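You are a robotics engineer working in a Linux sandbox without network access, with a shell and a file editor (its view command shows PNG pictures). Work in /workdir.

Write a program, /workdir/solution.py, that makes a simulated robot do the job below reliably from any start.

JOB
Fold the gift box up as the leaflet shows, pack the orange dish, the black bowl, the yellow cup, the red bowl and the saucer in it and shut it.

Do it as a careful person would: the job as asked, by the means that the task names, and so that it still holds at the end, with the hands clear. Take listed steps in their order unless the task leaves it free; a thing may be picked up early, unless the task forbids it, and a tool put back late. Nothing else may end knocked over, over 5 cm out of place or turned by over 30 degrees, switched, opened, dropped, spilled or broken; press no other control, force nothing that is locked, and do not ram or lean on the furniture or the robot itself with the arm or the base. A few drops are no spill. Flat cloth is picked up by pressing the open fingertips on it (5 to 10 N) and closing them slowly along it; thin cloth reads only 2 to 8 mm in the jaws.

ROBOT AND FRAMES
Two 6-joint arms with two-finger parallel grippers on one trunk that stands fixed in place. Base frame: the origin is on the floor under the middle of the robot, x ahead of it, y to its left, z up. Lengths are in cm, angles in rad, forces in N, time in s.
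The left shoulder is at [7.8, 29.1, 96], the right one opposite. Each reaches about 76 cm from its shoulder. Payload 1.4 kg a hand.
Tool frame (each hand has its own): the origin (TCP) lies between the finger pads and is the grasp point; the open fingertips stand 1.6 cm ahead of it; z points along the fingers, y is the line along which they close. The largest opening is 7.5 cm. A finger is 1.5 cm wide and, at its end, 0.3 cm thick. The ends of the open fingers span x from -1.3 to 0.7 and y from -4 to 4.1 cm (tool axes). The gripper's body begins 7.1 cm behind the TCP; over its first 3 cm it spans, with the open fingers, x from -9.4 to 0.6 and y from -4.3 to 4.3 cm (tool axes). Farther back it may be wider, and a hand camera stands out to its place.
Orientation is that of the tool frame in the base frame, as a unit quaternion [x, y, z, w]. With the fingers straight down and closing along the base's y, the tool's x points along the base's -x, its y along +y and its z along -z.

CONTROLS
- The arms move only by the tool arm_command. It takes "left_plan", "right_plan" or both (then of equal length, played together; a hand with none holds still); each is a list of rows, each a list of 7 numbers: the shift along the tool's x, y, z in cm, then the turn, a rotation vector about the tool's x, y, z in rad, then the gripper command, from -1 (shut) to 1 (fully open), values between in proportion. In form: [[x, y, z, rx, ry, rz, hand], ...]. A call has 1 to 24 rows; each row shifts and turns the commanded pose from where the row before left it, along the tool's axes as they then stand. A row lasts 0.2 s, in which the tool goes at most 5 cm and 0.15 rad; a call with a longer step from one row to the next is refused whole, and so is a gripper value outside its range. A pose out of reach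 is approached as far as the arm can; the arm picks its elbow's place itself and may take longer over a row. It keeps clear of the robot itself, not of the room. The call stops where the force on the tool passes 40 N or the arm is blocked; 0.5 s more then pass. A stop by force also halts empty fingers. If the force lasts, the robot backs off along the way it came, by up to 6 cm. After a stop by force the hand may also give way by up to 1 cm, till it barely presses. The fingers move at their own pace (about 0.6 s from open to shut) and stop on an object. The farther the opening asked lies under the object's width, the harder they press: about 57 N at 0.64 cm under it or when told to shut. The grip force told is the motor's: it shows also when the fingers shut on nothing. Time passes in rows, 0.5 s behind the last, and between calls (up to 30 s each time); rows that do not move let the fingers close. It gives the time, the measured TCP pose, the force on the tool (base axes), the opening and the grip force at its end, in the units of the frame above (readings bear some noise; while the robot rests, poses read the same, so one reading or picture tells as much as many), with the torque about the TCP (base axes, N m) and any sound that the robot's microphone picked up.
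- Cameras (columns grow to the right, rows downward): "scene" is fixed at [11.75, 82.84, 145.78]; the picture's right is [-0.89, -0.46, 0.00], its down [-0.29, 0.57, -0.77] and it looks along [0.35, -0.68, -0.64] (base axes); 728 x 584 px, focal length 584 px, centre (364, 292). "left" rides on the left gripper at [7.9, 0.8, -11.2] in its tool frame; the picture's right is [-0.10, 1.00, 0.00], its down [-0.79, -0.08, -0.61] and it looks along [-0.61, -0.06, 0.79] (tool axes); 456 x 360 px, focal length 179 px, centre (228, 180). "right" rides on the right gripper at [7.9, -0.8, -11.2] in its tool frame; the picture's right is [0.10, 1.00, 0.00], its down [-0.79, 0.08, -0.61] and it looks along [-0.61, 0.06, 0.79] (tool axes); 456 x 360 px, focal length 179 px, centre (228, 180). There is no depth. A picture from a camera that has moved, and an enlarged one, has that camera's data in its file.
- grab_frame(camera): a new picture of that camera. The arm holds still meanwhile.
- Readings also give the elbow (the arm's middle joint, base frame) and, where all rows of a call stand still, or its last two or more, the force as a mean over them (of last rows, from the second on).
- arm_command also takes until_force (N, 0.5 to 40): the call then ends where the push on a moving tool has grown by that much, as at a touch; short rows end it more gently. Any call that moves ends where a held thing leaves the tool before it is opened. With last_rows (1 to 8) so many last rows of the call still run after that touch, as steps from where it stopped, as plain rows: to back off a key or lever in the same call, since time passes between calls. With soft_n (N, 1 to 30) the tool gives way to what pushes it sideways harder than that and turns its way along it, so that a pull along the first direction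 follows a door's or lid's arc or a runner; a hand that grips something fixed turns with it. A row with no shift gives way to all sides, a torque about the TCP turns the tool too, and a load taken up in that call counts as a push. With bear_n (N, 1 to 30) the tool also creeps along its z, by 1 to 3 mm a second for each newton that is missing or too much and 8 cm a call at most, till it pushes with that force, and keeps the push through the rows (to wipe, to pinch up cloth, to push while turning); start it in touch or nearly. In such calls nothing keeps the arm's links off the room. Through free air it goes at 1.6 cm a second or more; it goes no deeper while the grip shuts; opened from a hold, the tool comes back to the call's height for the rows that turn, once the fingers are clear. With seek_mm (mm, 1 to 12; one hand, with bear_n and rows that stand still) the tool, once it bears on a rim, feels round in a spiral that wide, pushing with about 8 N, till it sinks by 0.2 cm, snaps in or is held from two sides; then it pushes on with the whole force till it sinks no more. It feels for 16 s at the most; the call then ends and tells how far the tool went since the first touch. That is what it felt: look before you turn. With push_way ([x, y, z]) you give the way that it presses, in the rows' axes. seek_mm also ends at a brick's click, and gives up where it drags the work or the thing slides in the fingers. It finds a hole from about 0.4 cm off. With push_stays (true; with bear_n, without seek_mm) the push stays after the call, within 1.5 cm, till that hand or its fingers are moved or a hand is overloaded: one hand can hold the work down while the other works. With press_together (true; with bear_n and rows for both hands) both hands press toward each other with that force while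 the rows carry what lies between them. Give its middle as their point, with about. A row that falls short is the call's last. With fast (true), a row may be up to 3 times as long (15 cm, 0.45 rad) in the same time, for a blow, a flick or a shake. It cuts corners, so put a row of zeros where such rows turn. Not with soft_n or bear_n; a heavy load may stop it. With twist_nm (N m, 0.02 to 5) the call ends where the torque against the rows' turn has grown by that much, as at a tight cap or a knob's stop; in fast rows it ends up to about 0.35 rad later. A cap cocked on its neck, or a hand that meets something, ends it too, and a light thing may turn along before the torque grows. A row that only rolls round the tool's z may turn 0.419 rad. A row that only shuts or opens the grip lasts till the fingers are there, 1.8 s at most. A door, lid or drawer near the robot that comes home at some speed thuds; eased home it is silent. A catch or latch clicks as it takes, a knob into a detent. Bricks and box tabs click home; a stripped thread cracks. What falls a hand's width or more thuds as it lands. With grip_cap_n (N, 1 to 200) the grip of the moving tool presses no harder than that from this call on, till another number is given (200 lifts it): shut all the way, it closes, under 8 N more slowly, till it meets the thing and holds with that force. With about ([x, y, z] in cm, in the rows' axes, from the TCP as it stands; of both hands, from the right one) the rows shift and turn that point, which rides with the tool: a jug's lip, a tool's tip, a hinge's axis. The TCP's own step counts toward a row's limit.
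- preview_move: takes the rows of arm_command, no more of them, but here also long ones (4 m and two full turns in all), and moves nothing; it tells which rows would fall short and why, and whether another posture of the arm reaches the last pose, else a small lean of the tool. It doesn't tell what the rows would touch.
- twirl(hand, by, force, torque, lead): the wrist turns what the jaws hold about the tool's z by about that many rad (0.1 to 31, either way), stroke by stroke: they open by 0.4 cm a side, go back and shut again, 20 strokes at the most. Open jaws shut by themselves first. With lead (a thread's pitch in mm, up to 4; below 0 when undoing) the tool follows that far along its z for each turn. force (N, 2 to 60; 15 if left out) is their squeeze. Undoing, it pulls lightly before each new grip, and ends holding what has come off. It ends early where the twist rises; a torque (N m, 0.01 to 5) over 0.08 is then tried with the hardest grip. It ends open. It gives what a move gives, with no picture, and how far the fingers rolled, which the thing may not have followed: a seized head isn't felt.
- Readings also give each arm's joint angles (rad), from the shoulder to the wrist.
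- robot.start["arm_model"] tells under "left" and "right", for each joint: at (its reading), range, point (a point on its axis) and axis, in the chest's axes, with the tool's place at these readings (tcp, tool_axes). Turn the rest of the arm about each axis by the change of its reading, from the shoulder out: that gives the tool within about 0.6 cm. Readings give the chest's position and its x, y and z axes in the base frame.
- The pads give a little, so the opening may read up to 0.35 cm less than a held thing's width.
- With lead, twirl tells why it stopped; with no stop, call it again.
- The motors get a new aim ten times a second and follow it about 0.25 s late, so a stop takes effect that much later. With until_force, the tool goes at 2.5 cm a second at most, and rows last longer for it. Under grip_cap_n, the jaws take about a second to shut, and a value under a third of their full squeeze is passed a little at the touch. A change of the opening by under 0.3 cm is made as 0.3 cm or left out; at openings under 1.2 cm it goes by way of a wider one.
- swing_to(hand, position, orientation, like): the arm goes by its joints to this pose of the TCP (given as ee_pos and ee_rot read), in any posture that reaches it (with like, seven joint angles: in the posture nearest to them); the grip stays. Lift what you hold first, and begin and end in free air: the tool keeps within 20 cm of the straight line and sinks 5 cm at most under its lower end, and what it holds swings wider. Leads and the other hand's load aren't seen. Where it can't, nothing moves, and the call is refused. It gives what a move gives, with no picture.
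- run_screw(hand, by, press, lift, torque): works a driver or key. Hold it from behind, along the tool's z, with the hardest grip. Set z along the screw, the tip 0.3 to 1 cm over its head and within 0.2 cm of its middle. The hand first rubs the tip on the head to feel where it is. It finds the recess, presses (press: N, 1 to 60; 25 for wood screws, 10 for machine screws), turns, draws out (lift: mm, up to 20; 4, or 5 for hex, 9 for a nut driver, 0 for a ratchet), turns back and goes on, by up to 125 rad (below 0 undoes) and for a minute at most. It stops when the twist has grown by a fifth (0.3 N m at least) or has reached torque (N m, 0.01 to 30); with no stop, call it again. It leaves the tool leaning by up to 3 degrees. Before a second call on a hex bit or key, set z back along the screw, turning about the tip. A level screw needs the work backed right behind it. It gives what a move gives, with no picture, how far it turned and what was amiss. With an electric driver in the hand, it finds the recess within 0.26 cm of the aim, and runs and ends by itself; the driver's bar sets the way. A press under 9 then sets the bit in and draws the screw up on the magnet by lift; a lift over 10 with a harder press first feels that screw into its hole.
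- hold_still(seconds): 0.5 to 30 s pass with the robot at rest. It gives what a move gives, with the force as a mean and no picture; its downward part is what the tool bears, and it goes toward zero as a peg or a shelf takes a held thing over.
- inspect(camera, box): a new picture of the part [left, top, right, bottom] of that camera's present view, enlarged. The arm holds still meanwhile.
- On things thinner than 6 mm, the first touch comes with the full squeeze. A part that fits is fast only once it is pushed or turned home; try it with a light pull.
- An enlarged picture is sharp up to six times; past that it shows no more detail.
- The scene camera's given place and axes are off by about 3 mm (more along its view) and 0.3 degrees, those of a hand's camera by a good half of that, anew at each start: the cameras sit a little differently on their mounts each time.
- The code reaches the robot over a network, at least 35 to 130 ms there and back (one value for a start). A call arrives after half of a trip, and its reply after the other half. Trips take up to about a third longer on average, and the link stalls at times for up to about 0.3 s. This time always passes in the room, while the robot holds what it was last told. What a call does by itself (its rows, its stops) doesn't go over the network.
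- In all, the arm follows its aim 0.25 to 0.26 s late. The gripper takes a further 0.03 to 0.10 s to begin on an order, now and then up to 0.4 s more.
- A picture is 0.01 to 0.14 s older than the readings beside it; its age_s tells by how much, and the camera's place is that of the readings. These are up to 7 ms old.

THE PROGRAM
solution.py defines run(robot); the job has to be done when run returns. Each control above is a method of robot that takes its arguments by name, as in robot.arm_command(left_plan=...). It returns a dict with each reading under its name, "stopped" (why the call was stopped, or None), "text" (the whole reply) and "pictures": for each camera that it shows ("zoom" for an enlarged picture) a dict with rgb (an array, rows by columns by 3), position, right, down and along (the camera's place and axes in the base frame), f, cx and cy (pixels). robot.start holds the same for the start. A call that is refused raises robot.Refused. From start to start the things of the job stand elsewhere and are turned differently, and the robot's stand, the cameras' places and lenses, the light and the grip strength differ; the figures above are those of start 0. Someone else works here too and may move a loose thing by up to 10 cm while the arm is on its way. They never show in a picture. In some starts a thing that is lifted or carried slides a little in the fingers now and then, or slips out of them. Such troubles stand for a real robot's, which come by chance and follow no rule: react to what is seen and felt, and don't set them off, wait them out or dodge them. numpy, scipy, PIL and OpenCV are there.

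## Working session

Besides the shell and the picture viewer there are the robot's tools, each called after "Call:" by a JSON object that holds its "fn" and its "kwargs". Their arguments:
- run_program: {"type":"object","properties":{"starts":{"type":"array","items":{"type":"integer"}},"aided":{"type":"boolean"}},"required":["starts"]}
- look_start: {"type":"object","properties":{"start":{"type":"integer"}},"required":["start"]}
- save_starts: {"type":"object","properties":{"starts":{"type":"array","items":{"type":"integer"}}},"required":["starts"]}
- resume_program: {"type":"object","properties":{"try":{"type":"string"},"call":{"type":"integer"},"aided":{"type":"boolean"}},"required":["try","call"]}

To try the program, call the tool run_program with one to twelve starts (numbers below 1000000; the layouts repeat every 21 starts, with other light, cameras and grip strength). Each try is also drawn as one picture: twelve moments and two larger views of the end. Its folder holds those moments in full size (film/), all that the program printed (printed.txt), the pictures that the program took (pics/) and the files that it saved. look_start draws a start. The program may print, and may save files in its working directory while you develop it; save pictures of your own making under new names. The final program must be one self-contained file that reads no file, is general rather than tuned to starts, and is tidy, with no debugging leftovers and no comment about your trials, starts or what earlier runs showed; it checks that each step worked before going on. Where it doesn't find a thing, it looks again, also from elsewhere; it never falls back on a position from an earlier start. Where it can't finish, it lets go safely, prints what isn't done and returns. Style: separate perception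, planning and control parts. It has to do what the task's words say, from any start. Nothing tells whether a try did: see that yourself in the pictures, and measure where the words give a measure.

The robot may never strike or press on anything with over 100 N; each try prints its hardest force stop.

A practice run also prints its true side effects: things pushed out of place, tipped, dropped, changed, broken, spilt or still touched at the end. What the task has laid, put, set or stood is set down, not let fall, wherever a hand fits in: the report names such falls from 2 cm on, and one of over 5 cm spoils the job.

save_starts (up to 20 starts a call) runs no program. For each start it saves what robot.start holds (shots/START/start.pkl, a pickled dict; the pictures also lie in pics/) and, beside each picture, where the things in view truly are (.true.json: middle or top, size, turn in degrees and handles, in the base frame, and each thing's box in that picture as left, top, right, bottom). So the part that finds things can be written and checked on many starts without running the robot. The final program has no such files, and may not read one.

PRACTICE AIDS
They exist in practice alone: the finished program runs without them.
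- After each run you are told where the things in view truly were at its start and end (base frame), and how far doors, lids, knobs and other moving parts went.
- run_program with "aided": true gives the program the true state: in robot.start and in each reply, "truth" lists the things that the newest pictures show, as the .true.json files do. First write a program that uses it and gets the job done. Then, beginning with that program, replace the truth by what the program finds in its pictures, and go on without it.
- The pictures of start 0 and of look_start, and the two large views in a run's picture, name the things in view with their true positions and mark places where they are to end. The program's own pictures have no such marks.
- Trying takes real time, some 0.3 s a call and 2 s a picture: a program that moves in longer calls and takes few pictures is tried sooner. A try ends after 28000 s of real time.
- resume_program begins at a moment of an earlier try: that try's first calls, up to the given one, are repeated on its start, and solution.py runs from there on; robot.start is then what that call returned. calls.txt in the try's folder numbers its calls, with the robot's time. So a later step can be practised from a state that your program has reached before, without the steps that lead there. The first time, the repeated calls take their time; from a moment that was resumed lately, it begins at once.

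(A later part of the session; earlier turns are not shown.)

Call:
{"fn": "run_program", "kwargs": {"starts": [1,2,3,4,5,6,7,9,10,11,13,18], "aided": true}}

```text
start 1: the program ran to its end; ended at 1757 s after 735 calls; force stops 0; side effects: none; picture: runs/078_start1/film.png
truly, at the start (base frame, cm): gift box middle [46.9, 8.1, 74.1], turned -1.0 degrees; orange dish middle [35.5, -24.7, 74.9], turned -146.0 degrees; gift box inside top [46.9, 8.3, 74.3], turned -1.0 degrees; black bowl middle [45.4, -35.2, 75.0], turned -136.0 degrees; yellow cup middle [57.2, -22.0, 75.1], turned -6.0 degrees; red bowl middle [43.4, 53.2, 75.0], turned -4.0 degrees; saucer middle [29.4, 41.1, 74.8], turned 9.0 degrees; gift box left back ear middle [36.4, 19.5, 74.1], turned to 0.0 degrees (shut 90.0, open 0.0); gift box left side middle [36.2, 8.4, 74.1], turned to -0.0 degrees (shut 90.0, open 0.0); gift box left lid wing middle [37.7, 30.6, 74.1], turned to 0.0 degrees (shut 90.0, open 0.0); gift box back wall middle [47.1, 19.4, 74.1], turned to -0.0 degrees (shut 90.0, open 0.0); gift box left front ear middle [35.9, -2.9, 74.1], turned to -0.0 degrees (shut 90.0, open 0.0); gift box lid middle [47.4, 30.1, 74.1], turned to 0.0 degrees (shut 90.0, open 0.0); gift box front wall middle [46.6, -3.1, 74.1], turned to -0.0 degrees (shut 90.0, open 0.0); gift box wall top middle [46.6, -6.0, 74.1], turned to -0.0 degrees (shut 90.0, open 0.0); gift box right back ear middle [57.8, 19.1, 74.1], turned to 0.0 degrees (shut 90.0, open 0.0)
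truly, at the end (base frame, cm): gift box middle [37.6, -0.3, 74.1], turned -11.0 degrees; orange dish middle [34.8, 4.8, 75.2], turned 168.0 degrees; gift box inside top [37.6, -0.2, 74.3], turned -11.0 degrees; black bowl middle [33.4, -3.6, 75.3], turned -93.0 degrees; yellow cup middle [40.4, -4.5, 75.4], turned -137.0 degrees; saucer middle [38.0, 0.4, 75.1], turned -145.0 degrees; gift box wall top middle [36.0, -8.5, 79.3], turned to 84.8 degrees (shut 90.0, open 0.0); gift box left back ear middle [33.9, 8.9, 76.7], turned to 89.4 degrees (shut 90.0, open 0.0); gift box front wall middle [36.0, -8.9, 76.7], turned to 89.5 degrees (shut 90.0, open 0.0); gift box left front ear middle [30.9, -7.5, 76.7], turned to 89.6 degrees (shut 90.0, open 0.0); gift box inner wall middle [36.1, -8.2, 76.8], turned to 94.4 degrees (shut 90.0, open 0.0); gift box lid flap middle [36.2, -7.7, 77.4], turned to 88.0 degrees (shut 90.0, open 0.0); gift box back wall middle [39.2, 8.3, 76.7], turned to 87.5 degrees (shut 90.0, open 0.0)
truly, parts that move: gift box left back ear turns from 90 (shut) to 0 (open) degrees: 0 at the start, -10.3 to 147.2 on the way, 89.4 at the end; gift box left side turns from 90 (shut) to 0 (open) degrees: -0 at the start, -0 to 141 on the way, 89.6 at the end; gift box left lid wing turns from 90 (shut) to 0 (open) degrees: 0 at the start, 0 to 163.5 on the way, 96.6 at the end; gift box back wall turns from 90 (shut) to 0 (open) degrees: -0 at the start, -0.6 to 90.5 on the way, 87.5 at the end; gift box left front ear turns from 90 (shut) to 0 (open) degrees: -0 at the start, -10.1 to 146.4 on the way, 89.6 at the end; gift box lid turns from 90 (shut) to 0 (open) degrees: 0 at the start, -1.1 to 91.8 on the way, 91.6 at the end; gift box front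 wall turns from 90 (shut) to 0 (open) degrees: -0 at the start, -0.4 to 90.5 on the way, 89.5 at the end; gift box wall top turns from 90 (shut) to 0 (open) degrees: -0 at the start, -0 to 99.7 on the way, 84.8 at the end

start 2: the program ran to its end; ended at 2015 s after 849 calls; force stops 2, the hardest at 40 N; side effects: none; picture: runs/078_start2/film.png
truly, at the start (base frame, cm): gift box middle [39.8, -2.5, 74.1], turned -11.0 degrees; orange dish middle [46.9, -36.1, 74.9], turned -170.0 degrees; gift box inside top [39.8, -2.3, 74.3], turned -11.0 degrees; black bowl middle [63.8, -36.8, 75.0], turned 124.0 degrees; yellow cup middle [27.1, -25.5, 75.1], turned 179.0 degrees; red bowl middle [28.5, 29.6, 75.0], turned -149.0 degrees; saucer middle [35.8, 41.3, 74.8], turned -178.0 degrees; gift box left front ear middle [27.2, -11.5, 74.1], turned to -0.0 degrees (shut 90.0, open 0.0); gift box wall top middle [37.1, -16.3, 74.1], turned to -0.0 degrees (shut 90.0, open 0.0); gift box inner wall middle [36.6, -19.1, 74.1], turned to -0.0 degrees (shut 90.0, open 0.0); gift box front wall middle [37.7, -13.5, 74.1], turned to -0.0 degrees (shut 90.0, open 0.0); gift box left back ear middle [31.4, 10.6, 74.1], turned to 0.0 degrees (shut 90.0, open 0.0); gift box left side middle [29.3, -0.4, 74.1], turned to -0.0 degrees (shut 90.0, open 0.0); gift box back wall middle [42.0, 8.6, 74.1], turned to -0.0 degrees (shut 90.0, open 0.0); gift box left lid wing middle [34.6, 21.2, 74.1], turned to 0.0 degrees (shut 90.0, open 0.0); gift box right front ear middle [48.2, -15.5, 74.1], turned to -0.0 degrees (shut 90.0, open 0.0)
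truly, at the end (base frame, cm): gift box middle [37.3, -3.7, 74.1], turned -10.0 degrees; orange dish middle [34.2, 1.7, 75.2], turned 143.0 degrees; gift box inside top [37.3, -3.6, 74.3], turned -10.0 degrees; black bowl middle [38.2, -7.8, 75.3], turned 109.0 degrees; yellow cup middle [32.8, -7.0, 75.4], turned 150.0 degrees; gift box wall top middle [35.8, -12.0, 79.3], turned to 86.1 degrees (shut 90.0, open 0.0); gift box front wall middle [35.7, -12.3, 76.7], turned to 89.5 degrees (shut 90.0, open 0.0); gift box left front ear middle [30.6, -11.0, 76.7], turned to 89.6 degrees (shut 90.0, open 0.0); gift box inner wall middle [35.8, -11.6, 76.8], turned to 93.1 degrees (shut 90.0, open 0.0); gift box lid flap middle [35.9, -11.1, 77.4], turned to 87.9 degrees (shut 90.0, open 0.0)
truly, parts that move: gift box left front ear turns from 90 (shut) to 0 (open) degrees: -0 at the start, -7.5 to 146.3 on the way, 89.6 at the end; gift box wall top turns from 90 (shut) to 0 (open) degrees: -0 at the start, -0 to 94 on the way, 86.1 at the end; gift box inner wall turns from 90 (shut) to 0 (open) degrees: -0 at the start, -0.2 to 108.8 on the way, 93.1 at the end; gift box front wall turns from 90 (shut) to 0 (open) degrees: -0 at the start, -0.2 to 91 on the way, 89.5 at the end; gift box left back ear turns from 90 (shut) to 0 (open) degrees: 0 at the start, -7.7 to 146.3 on the way, 85 at the end; gift box left side turns from 90 (shut) to 0 (open) degrees: -0 at the start, -0 to 139.9 on the way, 89.6 at the end; gift box back wall turns from 90 (shut) to 0 (open) degrees: -0 at the start, -3.7 to 90.5 on the way, 90.5 at the end; gift box left lid wing turns from 90 (shut) to 0 (open) degrees: 0 at the start, -0.1 to 167.1 on the way, 98.8 at the end

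start 3: the program ran to its end; ended at 1862 s after 757 calls; force stops 0; side effects: none; picture: runs/078_start3/film.png
truly, at the start (base frame, cm): gift box middle [51.2, -5.4, 74.1], turned 6.0 degrees; orange dish middle [52.8, -40.8, 74.9], turned -31.0 degrees; gift box inside top [51.1, -5.3, 74.3], turned 6.0 degrees; black bowl middle [50.3, -32.0, 75.0], turned -169.0 degrees; yellow cup middle [30.9, -13.8, 75.1], turned 87.0 degrees; red bowl middle [32.6, 15.7, 75.0], turned 92.0 degrees; saucer middle [62.0, 33.7, 74.8], turned 16.0 degrees; gift box left front ear middle [41.6, -17.7, 74.1], turned to -0.0 degrees (shut 90.0, open 0.0); gift box left side middle [40.5, -6.5, 74.1], turned to -0.0 degrees (shut 90.0, open 0.0); gift box left back ear middle [39.4, 4.7, 74.1], turned to 0.0 degrees (shut 90.0, open 0.0); gift box front wall middle [52.3, -16.6, 74.1], turned to -0.0 degrees (shut 90.0, open 0.0); gift box wall top middle [52.5, -19.5, 74.1], turned to -0.0 degrees (shut 90.0, open 0.0); gift box inner wall middle [52.8, -22.3, 74.1], turned to -0.0 degrees (shut 90.0, open 0.0); gift box lid flap middle [48.0, 26.6, 74.1], turned to 0.0 degrees (shut 90.0, open 0.0); gift box back wall middle [50.1, 5.7, 74.1], turned to -0.0 degrees (shut 90.0, open 0.0); gift box left lid wing middle [39.4, 15.8, 74.1], turned to 0.0 degrees (shut 90.0, open 0.0)
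truly, at the end (base frame, cm): gift box middle [48.6, -11.4, 74.1], turned 20.0 degrees; orange dish middle [52.8, -40.8, 74.9], turned -31.0 degrees; gift box inside top [48.6, -11.2, 74.3], turned 20.0 degrees; black bowl middle [50.3, -32.0, 75.0], turned -169.0 degrees; yellow cup middle [30.9, -13.8, 75.1], turned 87.0 degrees; red bowl middle [44.9, 55.4, 75.0], turned 165.0 degrees; saucer middle [62.0, 33.7, 74.8], turned 16.0 degrees; gift box wall top middle [51.5, -19.2, 79.2], turned to 91.9 degrees (shut 90.0, open 0.0); gift box front wall middle [51.6, -19.6, 76.7], turned to 89.4 degrees (shut 90.0, open 0.0); gift box inner wall middle [51.4, -18.9, 76.7], turned to 87.3 degrees (shut 90.0, open 0.0); gift box left side middle [41.0, -14.2, 76.7], turned to 89.4 degrees (shut 90.0, open 0.0); gift box right side middle [56.3, -8.6, 76.7], turned to 89.4 degrees (shut 90.0, open 0.0); gift box left back ear middle [40.6, -5.1, 76.7], turned to 83.0 degrees (shut 90.0, open 0.0); gift box right back ear middle [50.7, -1.4, 76.7], turned to 83.4 degrees (shut 90.0, open 0.0); gift box back wall middle [44.8, -0.9, 74.1], turned to 0.0 degrees (shut 90.0, open 0.0); gift box left lid wing middle [33.8, 6.9, 76.1], turned to 91.5 degrees (shut 90.0, open 0.0)
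truly, parts that move: gift box left front ear turns from 90 (shut) to 0 (open) degrees: -0 at the start, -11.6 to 146.6 on the way, 89.6 at the end; gift box left side turns from 90 (shut) to 0 (open) degrees: -0 at the start, -0 to 141.8 on the way, 89.4 at the end; gift box left back ear turns from 90 (shut) to 0 (open) degrees: 0 at the start, -11.8 to 146.5 on the way, 83 at the end; gift box front wall turns from 90 (shut) to 0 (open) degrees: -0 at the start, -0.3 to 90.5 on the way, 89.4 at the end; gift box wall top turns from 90 (shut) to 0 (open) degrees: -0 at the start, -0 to 101 on the way, 91.9 at the end; gift box inner wall turns from 90 (shut) to 0 (open) degrees: -0 at the start, -0.1 to 106.5 on the way, 87.3 at the end; gift box lid flap turns from 90 (shut) to 0 (open) degrees: 0 at the start, 0 to 132.3 on the way, 77.7 at the end; gift box back wall turns from 90 (shut) to 0 (open) degrees: -0 at the start, -2.1 to 0.2 on the way, 0 at the end

start 4: the program ran to its end; ended at 1530 s after 657 calls; force stops 2, the hardest at 40 N; side effects: none; picture: runs/078_start4/film.png
truly, at the start (base frame, cm): gift box middle [44.7, -2.4, 74.1], turned -14.0 degrees; orange dish middle [52.4, -34.6, 74.9], turned -89.0 degrees; gift box inside top [44.8, -2.3, 74.3], turned -14.0 degrees; black bowl middle [60.9, -31.2, 75.0], turned 56.0 degrees; yellow cup middle [39.5, -29.2, 75.1], turned -43.0 degrees; red bowl middle [43.8, 39.5, 75.0], turned -51.0 degrees; saucer middle [34.6, 34.2, 74.8], turned -95.0 degrees; gift box lid flap middle [52.5, 28.8, 74.1], turned to 0.0 degrees (shut 90.0, open 0.0); gift box left lid wing middle [40.7, 21.5, 74.1], turned to 0.0 degrees (shut 90.0, open 0.0); gift box lid middle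 [50.0, 18.8, 74.1], turned to 0.0 degrees (shut 90.0, open 0.0); gift box inner wall middle [40.6, -18.9, 74.1], turned to -0.0 degrees (shut 90.0, open 0.0); gift box left back ear middle [37.0, 11.0, 74.1], turned to 0.0 degrees (shut 90.0, open 0.0)
truly, at the end (base frame, cm): gift box middle [43.3, -4.2, 74.1], turned 0.0 degrees; orange dish middle [39.5, 0.7, 75.2], turned -166.0 degrees; gift box inside top [43.3, -4.1, 74.3], turned 0.0 degrees; black bowl middle [46.8, -8.9, 75.3], turned 126.0 degrees; red bowl middle [47.1, 1.0, 75.3], turned 176.0 degrees; saucer middle [43.1, -3.6, 75.1], turned 174.0 degrees; gift box left front ear middle [38.1, -12.6, 76.7], turned to 89.6 degrees (shut 90.0, open 0.0); gift box wall top middle [43.3, -12.6, 79.3], turned to 85.4 degrees (shut 90.0, open 0.0); gift box front wall middle [43.3, -12.9, 76.7], turned to 89.5 degrees (shut 90.0, open 0.0); gift box inner wall middle [43.3, -12.2, 76.8], turned to 93.8 degrees (shut 90.0, open 0.0); gift box lid flap middle [43.3, -11.8, 77.4], turned to 87.9 degrees (shut 90.0, open 0.0)
truly, parts that move: gift box lid flap turns from 90 (shut) to 0 (open) degrees: 0 at the start, 0 to 131.9 on the way, 87.9 at the end; gift box left lid wing turns from 90 (shut) to 0 (open) degrees: 0 at the start, 0 to 160.2 on the way, 94.4 at the end; gift box lid turns from 90 (shut) to 0 (open) degrees: 0 at the start, -0.9 to 91.9 on the way, 91.7 at the end; gift box inner wall turns from 90 (shut) to 0 (open) degrees: -0 at the start, -0 to 102 on the way, 93.8 at the end; gift box left back ear turns from 90 (shut) to 0 (open) degrees: 0 at the start, -18.6 to 147 on the way, 85.1 at the end; gift box left side turns from 90 (shut) to 0 (open) degrees: -0 at the start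, -0 to 144.6 on the way, 89.6 at the end; gift box left front ear turns from 90 (shut) to 0 (open) degrees: -0 at the start, -18.3 to 146.4 on the way, 89.6 at the end; gift box front wall turns from 90 (shut) to 0 (open) degrees: -0 at the start, -0.3 to 90.5 on the way, 89.5 at the end

start 5: the program ran to its end; ended at 2927 s after 1110 calls; force stops 1, the hardest at 40 N; side effects: none; picture: runs/078_start5/film.png
truly, at the start (base frame, cm): gift box middle [29.5, -4.0, 74.1], turned 22.0 degrees; orange dish middle [48.4, -44.5, 74.9], turned 110.0 degrees; gift box inside top [29.4, -3.9, 74.3], turned 22.0 degrees; black bowl middle [39.1, -26.2, 75.0], turned 80.0 degrees; yellow cup middle [58.6, -30.3, 75.1], turned 22.0 degrees; red bowl middle [28.2, 33.3, 75.0], turned 31.0 degrees; saucer middle [47.9, 40.2, 74.8], turned 143.0 degrees; gift box right back ear middle [35.2, 10.4, 74.1], turned to 0.0 degrees (shut 90.0, open 0.0); gift box inner wall middle [35.9, -19.7, 74.1], turned to -0.0 degrees (shut 90.0, open 0.0); gift box wall top middle [34.9, -17.1, 74.1], turned to -0.0 degrees (shut 90.0, open 0.0); gift box back wall middle [25.2, 6.4, 74.1], turned to -0.0 degrees (shut 90.0, open 0.0); gift box right lid wing middle [30.0, 20.2, 74.1], turned to 0.0 degrees (shut 90.0, open 0.0); gift box front wall middle [33.8, -14.4, 74.1], turned to -0.0 degrees (shut 90.0, open 0.0); gift box lid middle [21.2, 16.3, 74.1], turned to -0.0 degrees (shut 90.0, open 0.0); gift box right side middle [39.4, 0.0, 74.1], turned to -0.0 degrees (shut 90.0, open 0.0); gift box left front ear middle [23.9, -18.5, 74.1], turned to -0.0 degrees (shut 90.0, open 0.0)
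truly, at the end (base frame, cm): gift box middle [35.7, -7.3, 74.1], turned -6.0 degrees; orange dish middle [30.9, -6.6, 75.2], turned 36.0 degrees; gift box inside top [35.7, -7.1, 74.3], turned -6.0 degrees; black bowl middle [39.0, -12.1, 75.3], turned -159.0 degrees; yellow cup middle [40.3, -8.2, 75.4], turned 68.0 degrees; red bowl middle [30.9, -11.4, 75.3], turned -130.0 degrees; saucer middle [36.0, -6.5, 75.1], turned 81.0 degrees; gift box wall top middle [34.8, -15.6, 79.3], turned to 79.5 degrees (shut 90.0, open 0.0); gift box front wall middle [34.8, -15.9, 76.7], turned to 89.6 degrees (shut 90.0, open 0.0); gift box inner wall middle [34.9, -15.2, 76.9], turned to 99.6 degrees (shut 90.0, open 0.0); gift box lid flap middle [37.1, 5.9, 92.3], turned to 77.9 degrees (shut 90.0, open 0.0); gift box left lid wing middle [29.7, 5.9, 84.1], turned to 99.6 degrees (shut 90.0, open 0.0); gift box lid middle [37.2, 7.0, 83.5], turned to 69.9 degrees (shut 90.0, open 0.0); gift box left side middle [27.5, -6.4, 76.7], turned to 88.6 degrees (shut 90.0, open 0.0)
truly, parts that move: gift box right back ear turns from 90 (shut) to 0 (open) degrees: 0 at the start, -16.2 to 172 on the way, 103.2 at the end; gift box inner wall turns from 90 (shut) to 0 (open) degrees: -0 at the start, -1.6 to 101 on the way, 99.6 at the end; gift box wall top turns from 90 (shut) to 0 (open) degrees: -0 at the start, -0 to 103.5 on the way, 79.5 at the end; gift box back wall turns from 90 (shut) to 0 (open) degrees: -0 at the start, -2.9 to 20.3 on the way, 13.9 at the end; gift box right lid wing turns from 90 (shut) to 0 (open) degrees: 0 at the start, 0 to 168 on the way, 99.6 at the end; gift box front wall turns from 90 (shut) to 0 (open) degrees: -0 at the start, -0.7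 to 90.5 on the way, 89.6 at the end; gift box lid turns from 90 (shut) to 0 (open) degrees: -0 at the start, -0.2 to 127.6 on the way, 69.9 at the end; gift box right side turns from 90 (shut) to 0 (open) degrees: -0 at the start, -0 to 143.6 on the way, 88.6 at the end

start 6: the program ran to its end; ended at 933 s after 402 calls; force stops 0; side effects: none; picture: runs/078_start6/film.png
truly, at the start (base frame, cm): gift box middle [49.6, -12.3, 74.1], turned 6.0 degrees; orange dish middle [48.2, -51.4, 74.9], turned 179.0 degrees; gift box inside top [49.6, -12.2, 74.3], turned 6.0 degrees; black bowl middle [56.9, -45.1, 75.0], turned 69.0 degrees; yellow cup middle [36.5, -35.9, 75.1], turned 105.0 degrees; red bowl middle [28.5, 8.3, 75.0], turned -114.0 degrees; saucer middle [48.0, 30.5, 74.8], turned 84.0 degrees; gift box left back ear middle [37.8, -2.4, 74.1], turned to 0.0 degrees (shut 90.0, open 0.0); gift box left lid wing middle [37.6, 8.7, 74.1], turned to 0.0 degrees (shut 90.0, open 0.0); gift box left side middle [39.0, -13.5, 74.1], turned to -0.0 degrees (shut 90.0, open 0.0); gift box back wall middle [48.4, -1.2, 74.1], turned to -0.0 degrees (shut 90.0, open 0.0); gift box lid middle [47.3, 9.5, 74.1], turned to 0.0 degrees (shut 90.0, open 0.0); gift box lid flap middle [46.2, 19.6, 74.1], turned to 0.0 degrees (shut 90.0, open 0.0); gift box left front ear middle [40.2, -24.7, 74.1], turned to -0.0 degrees (shut 90.0, open 0.0); gift box right lid wing middle [56.9, 10.8, 74.1], turned to 0.0 degrees (shut 90.0, open 0.0); gift box right back ear middle [59.1, -0.1, 74.1], turned to 0.0 degrees (shut 90.0, open 0.0)
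truly, at the end (base frame, cm): gift box middle [32.9, -7.0, 74.1], turned -26.0 degrees; orange dish middle [48.2, -51.4, 74.9], turned 179.0 degrees; gift box inside top [33.0, -6.8, 74.3], turned -26.0 degrees; black bowl middle [56.9, -45.1, 75.0], turned 69.0 degrees; yellow cup middle [36.5, -35.9, 75.1], turned 105.0 degrees; red bowl middle [28.3, 8.4, 75.0], turned -114.0 degrees; saucer middle [48.0, 30.5, 74.8], turned 84.0 degrees; gift box lid middle [42.7, 12.6, 74.1], turned to -0.0 degrees (shut 90.0, open 0.0); gift box lid flap middle [47.2, 21.8, 74.2], turned to 0.3 degrees (shut 90.0, open 0.0); gift box left lid wing middle [34.2, 17.3, 74.2], turned to 0.3 degrees (shut 90.0, open 0.0); gift box right lid wing middle [51.5, 8.6, 74.2], turned to 0.4 degrees (shut 90.0, open 0.0); gift box left back ear middle [30.2, 6.8, 76.7], turned to 0.7 degrees (shut 90.0, open 0.0); gift box back wall middle [37.9, 3.1, 74.1], turned to 0.0 degrees (shut 90.0, open 0.0); gift box right back ear middle [45.5, -0.8, 76.7], turned to -0.7 degrees (shut 90.0, open 0.0); gift box left side middle [25.2, -3.2, 76.7], turned to 80.6 degrees (shut 90.0, open 0.0); gift box right side middle [40.5, -10.8, 76.7], turned to 82.6 degrees (shut 90.0, open 0.0)
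truly, parts that move: gift box left back ear turns from 90 (shut) to 0 (open) degrees: 0 at the start, -7 to 0.7 on the way, 0.7 at the end; gift box left lid wing turns from 90 (shut) to 0 (open) degrees: 0 at the start, 0 to 0.3 on the way, 0.3 at the end; gift box left side turns from 90 (shut) to 0 (open) degrees: -0 at the start, -0 to 138 on the way, 80.6 at the end; gift box back wall turns from 90 (shut) to 0 (open) degrees: -0 at the start, -0.4 to 0.3 on the way, 0 at the end; gift box lid turns from 90 (shut) to 0 (open) degrees: 0 at the start, -0.2 to 0.1 on the way, -0 at the end; gift box lid flap turns from 90 (shut) to 0 (open) degrees: 0 at the start, 0 to 0.3 on the way, 0.3 at the end; gift box left front ear turns from 90 (shut) to 0 (open) degrees: -0 at the start, -7 to 0.3 on the way, -0.2 at the end; gift box right lid wing turns from 90 (shut) to 0 (open) degrees: 0 at the start, 0 to 0.4 on the way, 0.4 at the end

start 7: the program ran to its end; ended at 2206 s after 964 calls; force stops 1, the hardest at 40 N; side effects: none; picture: runs/078_start7/film.png
truly, at the start (base frame, cm): gift box middle [47.8, -10.0, 74.1], turned -12.0 degrees; orange dish middle [39.1, -42.6, 74.9], turned -115.0 degrees; gift box inside top [47.9, -9.9, 74.3], turned -12.0 degrees; black bowl middle [55.9, -36.4, 75.0], turned 75.0 degrees; yellow cup middle [67.1, -33.5, 75.1], turned -34.0 degrees; red bowl middle [43.3, 27.8, 75.0], turned -89.0 degrees; saucer middle [57.6, 35.1, 74.8], turned 13.0 degrees; gift box left back ear middle [39.7, 3.1, 74.1], turned to 0.0 degrees (shut 90.0, open 0.0); gift box left side middle [37.4, -7.8, 74.1], turned to -0.0 degrees (shut 90.0, open 0.0); gift box left lid wing middle [43.1, 13.8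, 74.1], turned to 0.0 degrees (shut 90.0, open 0.0); gift box back wall middle [50.2, 0.9, 74.1], turned to -0.0 degrees (shut 90.0, open 0.0); gift box lid middle [52.4, 11.4, 74.1], turned to 0.0 degrees (shut 90.0, open 0.0); gift box left front ear middle [35.0, -18.8, 74.1], turned to -0.0 degrees (shut 90.0, open 0.0); gift box inner wall middle [44.3, -26.6, 74.1], turned to -0.0 degrees (shut 90.0, open 0.0); gift box lid flap middle [54.6, 21.4, 74.1], turned to 0.0 degrees (shut 90.0, open 0.0); gift box wall top middle [44.9, -23.8, 74.1], turned to -0.0 degrees (shut 90.0, open 0.0)
truly, at the end (base frame, cm): gift box middle [46.5, 0.8, 74.1], turned 10.0 degrees; orange dish middle [43.3, -3.7, 75.2], turned -70.0 degrees; gift box inside top [46.5, 1.0, 74.3], turned 10.0 degrees; black bowl middle [42.5, 4.8, 75.3], turned -75.0 degrees; yellow cup middle [49.1, 6.0, 75.4], turned -34.0 degrees; red bowl middle [50.6, -1.9, 75.3], turned -25.0 degrees; saucer middle [46.5, 1.7, 75.1], turned -77.0 degrees; gift box lid flap middle [42.6, 23.9, 90.1], turned to 74.4 degrees (shut 90.0, open 0.0); gift box lid middle [43.4, 19.4, 82.4], turned to 19.5 degrees (shut 90.0, open 0.0); gift box left lid wing middle [36.1, 17.0, 84.0], turned to 94.3 degrees (shut 90.0, open 0.0); gift box right lid wing middle [50.9, 19.5, 84.0], turned to 97.6 degrees (shut 90.0, open 0.0); gift box left back ear middle [39.8, 8.5, 76.8], turned to 82.3 degrees (shut 90.0, open 0.0); gift box back wall middle [44.7, 11.6, 75.3], turned to 26.9 degrees (shut 90.0, open 0.0); gift box right back ear middle [50.4, 10.2, 76.8], turned to 83.7 degrees (shut 90.0, open 0.0); gift box left side middle [38.4, -0.5, 76.7], turned to 88.8 degrees (shut 90.0, open 0.0); gift box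 right side middle [54.6, 2.2, 76.7], turned to 88.9 degrees (shut 90.0, open 0.0)
truly, parts that move: gift box left back ear turns from 90 (shut) to 0 (open) degrees: 0 at the start, -8.3 to 140.2 on the way, 82.3 at the end; gift box left side turns from 90 (shut) to 0 (open) degrees: -0 at the start, -0 to 140.1 on the way, 88.8 at the end; gift box left lid wing turns from 90 (shut) to 0 (open) degrees: 0 at the start, 0 to 160 on the way, 94.3 at the end; gift box back wall turns from 90 (shut) to 0 (open) degrees: -0 at the start, -1.7 to 27.2 on the way, 26.9 at the end; gift box lid turns from 90 (shut) to 0 (open) degrees: 0 at the start, -0.4 to 42.3 on the way, 19.5 at the end; gift box left front ear turns from 90 (shut) to 0 (open) degrees: -0 at the start, -8 to 146.3 on the way, 89.6 at the end; gift box inner wall turns from 90 (shut) to 0 (open) degrees: -0 at the start, -0.1 to 110.3 on the way, 97.8 at the end; gift box lid flap turns from 90 (shut) to 0 (open) degrees: 0 at the start, 0 to 126.7 on the way, 74.4 at the end

start 9: the program ran to its end; ended at 1938 s after 796 calls; force stops 0; side effects: none; picture: runs/078_start9/film.png
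truly, at the start (base frame, cm): gift box middle [43.9, -7.2, 74.1], turned 12.0 degrees; orange dish middle [53.6, -37.1, 74.9], turned -129.0 degrees; gift box inside top [43.9, -7.0, 74.3], turned 12.0 degrees; black bowl middle [34.3, -36.7, 75.0], turned 159.0 degrees; yellow cup middle [57.1, -29.7, 75.1], turned -83.0 degrees; red bowl middle [39.4, 33.4, 75.0], turned -132.0 degrees; saucer middle [40.1, 48.9, 74.8], turned -29.0 degrees; gift box left front ear middle [35.9, -20.5, 74.1], turned to -0.0 degrees (shut 90.0, open 0.0); gift box left lid wing middle [29.7, 12.4, 74.1], turned to 0.0 degrees (shut 90.0, open 0.0); gift box left back ear middle [31.1, 1.4, 74.1], turned to 0.0 degrees (shut 90.0, open 0.0); gift box left side middle [33.5, -9.5, 74.1], turned to -0.0 degrees (shut 90.0, open 0.0); gift box front wall middle [46.4, -18.2, 74.1], turned to -0.0 degrees (shut 90.0, open 0.0); gift box wall top middle [47.0, -21.0, 74.1], turned to -0.0 degrees (shut 90.0, open 0.0); gift box inner wall middle [47.6, -23.8, 74.1], turned to -0.0 degrees (shut 90.0, open 0.0); gift box lid middle [39.2, 14.2, 74.1], turned to 0.0 degrees (shut 90.0, open 0.0); gift box back wall middle [41.5, 3.8, 74.1], turned to -0.0 degrees (shut 90.0, open 0.0)
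truly, at the end (base frame, cm): 
truly, parts that move: gift box left front ear turns from 90 (shut) to 0 (open) degrees: -0 at the start, -13.8 to 147 on the way, 89.6 at the end; gift box left lid wing turns from 90 (shut) to 0 (open) degrees: 0 at the start, 0 to 159.7 on the way, 93 at the end; gift box left back ear turns from 90 (shut) to 0 (open) degrees: 0 at the start, -13.8 to 146.7 on the way, 89.4 at the end; gift box left side turns from 90 (shut) to 0 (open) degrees: -0 at the start, -0 to 141.6 on the way, 89.3 at the end; gift box front wall turns from 90 (shut) to 0 (open) degrees: -0 at the start, -0.2 to 90.5 on the way, 89.4 at the end; gift box wall top turns from 90 (shut) to 0 (open) degrees: -0 at the start, -0.5 to 98.7 on the way, 86.7 at the end; gift box inner wall turns from 90 (shut) to 0 (open) degrees: -0 at the start, -0 to 106.8 on the way, 92.5 at the end; gift box lid turns from 90 (shut) to 0 (open) degrees: 0 at the start, -0.3 to 92.8 on the way, 92.8 at the end

start 10: the program ran to its end; ended at 3098 s after 1282 calls; force stops 0; side effects: none; picture: runs/078_start10/film.png
truly, at the start (base frame, cm): gift box middle [40.1, -16.2, 74.1], turned 5.0 degrees; orange dish middle [41.8, -42.2, 74.9], turned -41.0 degrees; gift box inside top [40.1, -16.0, 74.3], turned 5.0 degrees; black bowl middle [30.1, -39.9, 75.0], turned -173.0 degrees; yellow cup middle [54.6, -53.0, 75.1], turned 9.0 degrees; red bowl middle [59.4, 13.5, 75.0], turned -95.0 degrees; saucer middle [48.7, 35.3, 74.8], turned -85.0 degrees; gift box lid flap middle [37.4, 15.9, 74.1], turned to 0.0 degrees (shut 90.0, open 0.0); gift box left front ear middle [30.4, -28.3, 74.1], turned to -0.0 degrees (shut 90.0, open 0.0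); gift box left lid wing middle [28.6, 5.2, 74.1], turned to 0.0 degrees (shut 90.0, open 0.0); gift box lid middle [38.3, 5.7, 74.1], turned to 0.0 degrees (shut 90.0, open 0.0); gift box inner wall middle [41.5, -33.1, 74.1], turned to -0.0 degrees (shut 90.0, open 0.0); gift box right lid wing middle [47.9, 6.8, 74.1], turned to 0.0 degrees (shut 90.0, open 0.0); gift box wall top middle [41.3, -30.3, 74.1], turned to -0.0 degrees (shut 90.0, open 0.0); gift box front wall middle [41.0, -27.4, 74.1], turned to -0.0 degrees (shut 90.0, open 0.0)
truly, at the end (base frame, cm): gift box middle [41.1, -10.1, 74.1], turned -1.0 degrees; orange dish middle [35.6, -10.1, 75.2], turned -86.0 degrees; gift box inside top [41.1, -9.9, 74.3], turned -1.0 degrees; black bowl middle [45.1, -14.9, 75.3], turned -91.0 degrees; yellow cup middle [45.2, -10.1, 75.4], turned 72.0 degrees; red bowl middle [37.6, -14.5, 75.3], turned -159.0 degrees; saucer middle [40.7, -9.5, 75.1], turned -175.0 degrees; gift box wall top middle [41.0, -18.5, 79.3], turned to 82.6 degrees (shut 90.0, open 0.0); gift box lid flap middle [41.2, 6.5, 92.1], turned to 74.6 degrees (shut 90.0, open 0.0); gift box inner wall middle [41.0, -18.1, 76.8], turned to 96.5 degrees (shut 90.0, open 0.0); gift box front wall middle [41.0, -18.8, 76.7], turned to 89.5 degrees (shut 90.0, open 0.0); gift box left side middle [32.9, -10.0, 76.7], turned to 88.8 degrees (shut 90.0, open 0.0); gift box right side middle [49.3, -10.2, 76.7], turned to 88.8 degrees (shut 90.0, open 0.0); gift box lid middle [41.2, 5.9, 83.2], turned to 58.8 degrees (shut 90.0, open 0.0); gift box left lid wing middle [33.8, 4.2, 84.1], turned to 99.5 degrees (shut 90.0, open 0.0); gift box left back ear middle [35.7, -2.4, 76.8], turned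 to 103.4 degrees (shut 90.0, open 0.0)
truly, parts that move: gift box lid flap turns from 90 (shut) to 0 (open) degrees: 0 at the start, 0 to 128.6 on the way, 74.6 at the end; gift box left front ear turns from 90 (shut) to 0 (open) degrees: -0 at the start, -14.1 to 142.8 on the way, 89.6 at the end; gift box left lid wing turns from 90 (shut) to 0 (open) degrees: 0 at the start, 0 to 167.2 on the way, 99.5 at the end; gift box lid turns from 90 (shut) to 0 (open) degrees: 0 at the start, -0.1 to 127.3 on the way, 58.8 at the end; gift box inner wall turns from 90 (shut) to 0 (open) degrees: -0 at the start, -2 to 100.1 on the way, 96.5 at the end; gift box right lid wing turns from 90 (shut) to 0 (open) degrees: 0 at the start, 0 to 168.6 on the way, 105 at the end; gift box wall top turns from 90 (shut) to 0 (open) degrees: -0 at the start, -0.6 to 103.8 on the way, 82.6 at the end; gift box front wall turns from 90 (shut) to 0 (open) degrees: -0 at the start, -1.6 to 90.6 on the way, 89.5 at the end

start 11: the program ran to its end; ended at 1987 s after 879 calls; force stops 0; side effects: none; picture: runs/078_start11/film.png
truly, at the start (base frame, cm): gift box middle [51.8, -9.2, 74.1], turned 19.0 degrees; orange dish middle [48.4, -34.7, 74.9], turned 5.0 degrees; gift box inside top [51.7, -9.0, 74.3], turned 19.0 degrees; black bowl middle [72.3, -36.2, 75.0], turned 138.0 degrees; yellow cup middle [60.5, -34.8, 75.1], turned 158.0 degrees; red bowl middle [57.8, 27.0, 75.0], turned 52.0 degrees; saucer middle [75.0, 30.9, 74.8], turned 150.0 degrees; gift box lid flap middle [41.5, 21.3, 74.1], turned to 0.0 degrees (shut 90.0, open 0.0); gift box left lid wing middle [35.5, 8.8, 74.1], turned to 0.0 degrees (shut 90.0, open 0.0); gift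 box lid middle [44.8, 11.6, 74.1], turned to 0.0 degrees (shut 90.0, open 0.0); gift box left front ear middle [45.3, -23.2, 74.1], turned to -0.0 degrees (shut 90.0, open 0.0); gift box right lid wing middle [53.9, 15.0, 74.1], turned to 0.0 degrees (shut 90.0, open 0.0)
truly, at the end (base frame, cm): gift box middle [46.5, -0.5, 74.1], turned -1.0 degrees; orange dish middle [42.6, 4.2, 75.2], turned -39.0 degrees; gift box inside top [46.5, -0.3, 74.3], turned -1.0 degrees; black bowl middle [50.5, -4.2, 75.3], turned -106.0 degrees; yellow cup middle [49.6, 3.6, 75.4], turned -156.0 degrees; red bowl middle [42.4, -4.2, 75.3], turned 7.0 degrees; saucer middle [46.3, -0.1, 75.1], turned 80.0 degrees; gift box left lid wing middle [39.4, 17.9, 84.0], turned to 98.1 degrees (shut 90.0, open 0.0); gift box lid middle [46.8, 18.7, 82.2], turned to -0.5 degrees (shut 90.0, open 0.0); gift box lid flap middle [46.9, 24.4, 89.0], turned to 75.3 degrees (shut 90.0, open 0.0); gift box right lid wing middle [54.2, 17.7, 84.0], turned to 99.3 degrees (shut 90.0, open 0.0); gift box left back ear middle [41.3, 8.1, 76.7], turned to 84.8 degrees (shut 90.0, open 0.0); gift box back wall middle [46.7, 10.2, 75.7], turned to 37.6 degrees (shut 90.0, open 0.0); gift box right back ear middle [52.0, 8.0, 76.7], turned to 84.8 degrees (shut 90.0, open 0.0); gift box left side middle [38.3, -0.4, 76.7], turned to 89.0 degrees (shut 90.0, open 0.0); gift box right side middle [54.7, -0.6, 76.7], turned to 89.0 degrees (shut 90.0, open 0.0)
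truly, parts that move: gift box lid flap turns from 90 (shut) to 0 (open) degrees: 0 at the start, 0 to 133.2 on the way, 75.3 at the end; gift box left lid wing turns from 90 (shut) to 0 (open) degrees: 0 at the start, 0 to 165.6 on the way, 98.1 at the end; gift box lid turns from 90 (shut) to 0 (open) degrees: 0 at the start, -0.7 to 13 on the way, -0.5 at the end; gift box left front ear turns from 90 (shut) to 0 (open) degrees: -0 at the start, -13.2 to 139.5 on the way, 89.6 at the end; gift box right lid wing turns from 90 (shut) to 0 (open) degrees: 0 at the start, 0 to 167.3 on the way, 99.3 at the end; gift box inner wall turns from 90 (shut) to 0 (open) degrees: -0 at the start, -0.1 to 110.2 on the way, 94.3 at the end; gift box wall top turns from 90 (shut) to 0 (open) degrees: -0 at the start, -0.1 to 102.8 on the way, 84.8 at the end; gift box front wall turns from 90 (shut) to 0 (open) degrees: -0 at the start, -0.2 to 90.8 on the way, 89.5 at the end

start 13: the program ran to its end; ended at 2013 s after 901 calls; force stops 1, the hardest at 40 N; side effects: none; picture: runs/078_start13/film.png
truly, at the start (base frame, cm): gift box middle [46.7, -8.6, 74.1], turned 11.0 degrees; orange dish middle [40.8, -37.9, 74.9], turned -76.0 degrees; gift box inside top [46.6, -8.4, 74.3], turned 11.0 degrees; black bowl middle [31.0, -29.6, 75.0], turned 138.0 degrees; yellow cup middle [72.0, -30.0, 75.1], turned 108.0 degrees; red bowl middle [31.2, 30.7, 75.0], turned 173.0 degrees; saucer middle [65.3, 42.0, 74.8], turned -60.0 degrees; gift box left front ear middle [38.3, -21.7, 74.1], turned to -0.0 degrees (shut 90.0, open 0.0); gift box left lid wing middle [32.9, 11.4, 74.1], turned to 0.0 degrees (shut 90.0, open 0.0); gift box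 left side middle [36.2, -10.6, 74.1], turned to -0.0 degrees (shut 90.0, open 0.0); gift box left back ear middle [34.0, 0.3, 74.1], turned to 0.0 degrees (shut 90.0, open 0.0); gift box front wall middle [48.8, -19.6, 74.1], turned to -0.0 degrees (shut 90.0, open 0.0); gift box wall top middle [49.4, -22.4, 74.1], turned to -0.0 degrees (shut 90.0, open 0.0); gift box inner wall middle [49.9, -25.2, 74.1], turned to -0.0 degrees (shut 90.0, open 0.0); gift box lid middle [42.5, 13.0, 74.1], turned to 0.0 degrees (shut 90.0, open 0.0); gift box back wall middle [44.5, 2.5, 74.1], turned to -0.0 degrees (shut 90.0, open 0.0)
truly, at the end (base frame, cm): gift box middle [38.0, -8.4, 74.1], turned 1.0 degrees; gift box inside top [38.0, -8.2, 74.3], turned 1.0 degrees; yellow cup middle [42.1, -12.2, 75.4], turned -126.0 degrees; gift box wall top middle [38.1, -16.7, 79.3], turned to 80.9 degrees (shut 90.0, open 0.0); gift box left front ear middle [32.9, -16.8, 76.7], turned to 89.6 degrees (shut 90.0, open 0.0); gift box front wall middle [38.1, -17.0, 76.7], turned to 89.5 degrees (shut 90.0, open 0.0); gift box inner wall middle [38.1, -16.3, 76.8], turned to 98.2 degrees (shut 90.0, open 0.0); gift box lid flap middle [38.1, -15.9, 77.2], turned to 87.6 degrees (shut 90.0, open 0.0); gift box right front ear middle [43.3, -16.6, 76.7], turned to 89.6 degrees (shut 90.0, open 0.0); gift box left side middle [29.8, -8.5, 76.7], turned to 89.6 degrees (shut 90.0, open 0.0); gift box left lid wing middle [30.6, -8.1, 77.3], turned to 98.2 degrees (shut 90.0, open 0.0); gift box lid middle [38.0, -7.7, 79.3], turned to 92.1 degrees (shut 90.0, open 0.0)
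truly, parts that move: gift box left front ear turns from 90 (shut) to 0 (open) degrees: -0 at the start, -16.4 to 146.8 on the way, 89.6 at the end; gift box left lid wing turns from 90 (shut) to 0 (open) degrees: 0 at the start, 0 to 166.3 on the way, 98.2 at the end; gift box left side turns from 90 (shut) to 0 (open) degrees: -0 at the start, -0 to 143.8 on the way, 89.6 at the end; gift box left back ear turns from 90 (shut) to 0 (open) degrees: 0 at the start, -16.7 to 146.3 on the way, 84.7 at the end; gift box front wall turns from 90 (shut) to 0 (open) degrees: -0 at the start, -0.3 to 90.5 on the way, 89.5 at the end; gift box wall top turns from 90 (shut) to 0 (open) degrees: -0 at the start, -0 to 99.5 on the way, 80.9 at the end; gift box inner wall turns from 90 (shut) to 0 (open) degrees: -0 at the start, -0 to 110.8 on the way, 98.2 at the end; gift box lid turns from 90 (shut) to 0 (open) degrees: 0 at the start, -1 to 92.7 on the way, 92.1 at the end

start 18: the program ran to its end; ended at 2548 s after 1097 calls; force stops 1, the hardest at 40 N; side effects: none; picture: runs/078_start18/film.png
truly, at the start (base frame, cm): gift box middle [51.8, 2.6, 74.1], turned 25.0 degrees; orange dish middle [36.8, -24.2, 74.9], turned -56.0 degrees; gift box inside top [51.7, 2.7, 74.3], turned 25.0 degrees; black bowl middle [47.6, -36.3, 75.0], turned -155.0 degrees; yellow cup middle [69.4, -21.4, 75.1], turned 77.0 degrees; red bowl middle [44.4, 44.8, 75.0], turned -105.0 degrees; saucer middle [52.5, 40.9, 74.8], turned -20.0 degrees; gift box left lid wing middle [33.6, 18.6, 74.1], turned to 0.0 degrees (shut 90.0, open 0.0); gift box lid middle [42.5, 22.4, 74.1], turned to 0.0 degrees (shut 90.0, open 0.0); gift box left back ear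 middle [37.3, 8.1, 74.1], turned to 0.0 degrees (shut 90.0, open 0.0); gift box back wall middle [47.0, 12.7, 74.1], turned to -0.0 degrees (shut 90.0, open 0.0); gift box lid flap middle [38.1, 31.7, 74.1], turned to 0.0 degrees (shut 90.0, open 0.0); gift box left side middle [42.1, -2.0, 74.1], turned to -0.0 degrees (shut 90.0, open 0.0); gift box left front ear middle [46.9, -12.2, 74.1], turned to -0.0 degrees (shut 90.0, open 0.0); gift box right lid wing middle [51.1, 26.8, 74.1], turned to 0.0 degrees (shut 90.0, open 0.0); gift box right back ear middle [56.7, 17.2, 74.1], turned to 0.0 degrees (shut 90.0, open 0.0)
truly, at the end (base frame, cm): gift box middle [43.7, 0.3, 74.1], turned 0.0 degrees; orange dish middle [40.0, 5.2, 75.2], turned -98.0 degrees; gift box inside top [43.7, 0.4, 74.3], turned 0.0 degrees; black bowl middle [40.0, -3.3, 75.3], turned -110.0 degrees; yellow cup middle [47.4, 5.0, 75.4], turned 76.0 degrees; red bowl middle [47.5, -3.1, 75.3], turned -169.0 degrees; saucer middle [43.6, 1.7, 75.1], turned -96.0 degrees; gift box lid middle [43.5, 19.5, 82.2], turned to -0.4 degrees (shut 90.0, open 0.0); gift box left lid wing middle [36.1, 18.5, 84.0], turned to 98.9 degrees (shut 90.0, open 0.0); gift box lid flap middle [43.5, 25.1, 89.0], turned to 77.1 degrees (shut 90.0, open 0.0); gift box right lid wing middle [51.1, 18.6, 84.0], turned to 92.8 degrees (shut 90.0, open 0.0); gift box back wall middle [43.6, 11.0, 75.7], turned to 37.6 degrees (shut 90.0, open 0.0); gift box left back ear middle [38.2, 8.8, 76.8], turned to 84.9 degrees (shut 90.0, open 0.0); gift box right back ear middle [49.0, 8.9, 76.8], turned to 84.5 degrees (shut 90.0, open 0.0); gift box left side middle [35.5, 0.2, 76.7], turned to 88.9 degrees (shut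 90.0, open 0.0); gift box right side middle [51.9, 0.3, 76.7], turned to 88.8 degrees (shut 90.0, open 0.0)
truly, parts that move: gift box left lid wing turns from 90 (shut) to 0 (open) degrees: 0 at the start, 0 to 167.3 on the way, 98.9 at the end; gift box lid turns from 90 (shut) to 0 (open) degrees: 0 at the start, -1 to 13.1 on the way, -0.4 at the end; gift box left back ear turns from 90 (shut) to 0 (open) degrees: 0 at the start, -6.9 to 146.9 on the way, 84.9 at the end; gift box back wall turns from 90 (shut) to 0 (open) degrees: -0 at the start, -2.5 to 38.2 on the way, 37.6 at the end; gift box lid flap turns from 90 (shut) to 0 (open) degrees: 0 at the start, 0 to 131.4 on the way, 77.1 at the end; gift box left side turns from 90 (shut) to 0 (open) degrees: -0 at the start, -0 to 139.5 on the way, 88.9 at the end; gift box left front ear turns from 90 (shut) to 0 (open) degrees: -0 at the start, -6.7 to 147.8 on the way, 89.6 at the end; gift box right lid wing turns from 90 (shut) to 0 (open) degrees: 0 at the start, 0 to 156.6 on the way, 92.8 at the end
```

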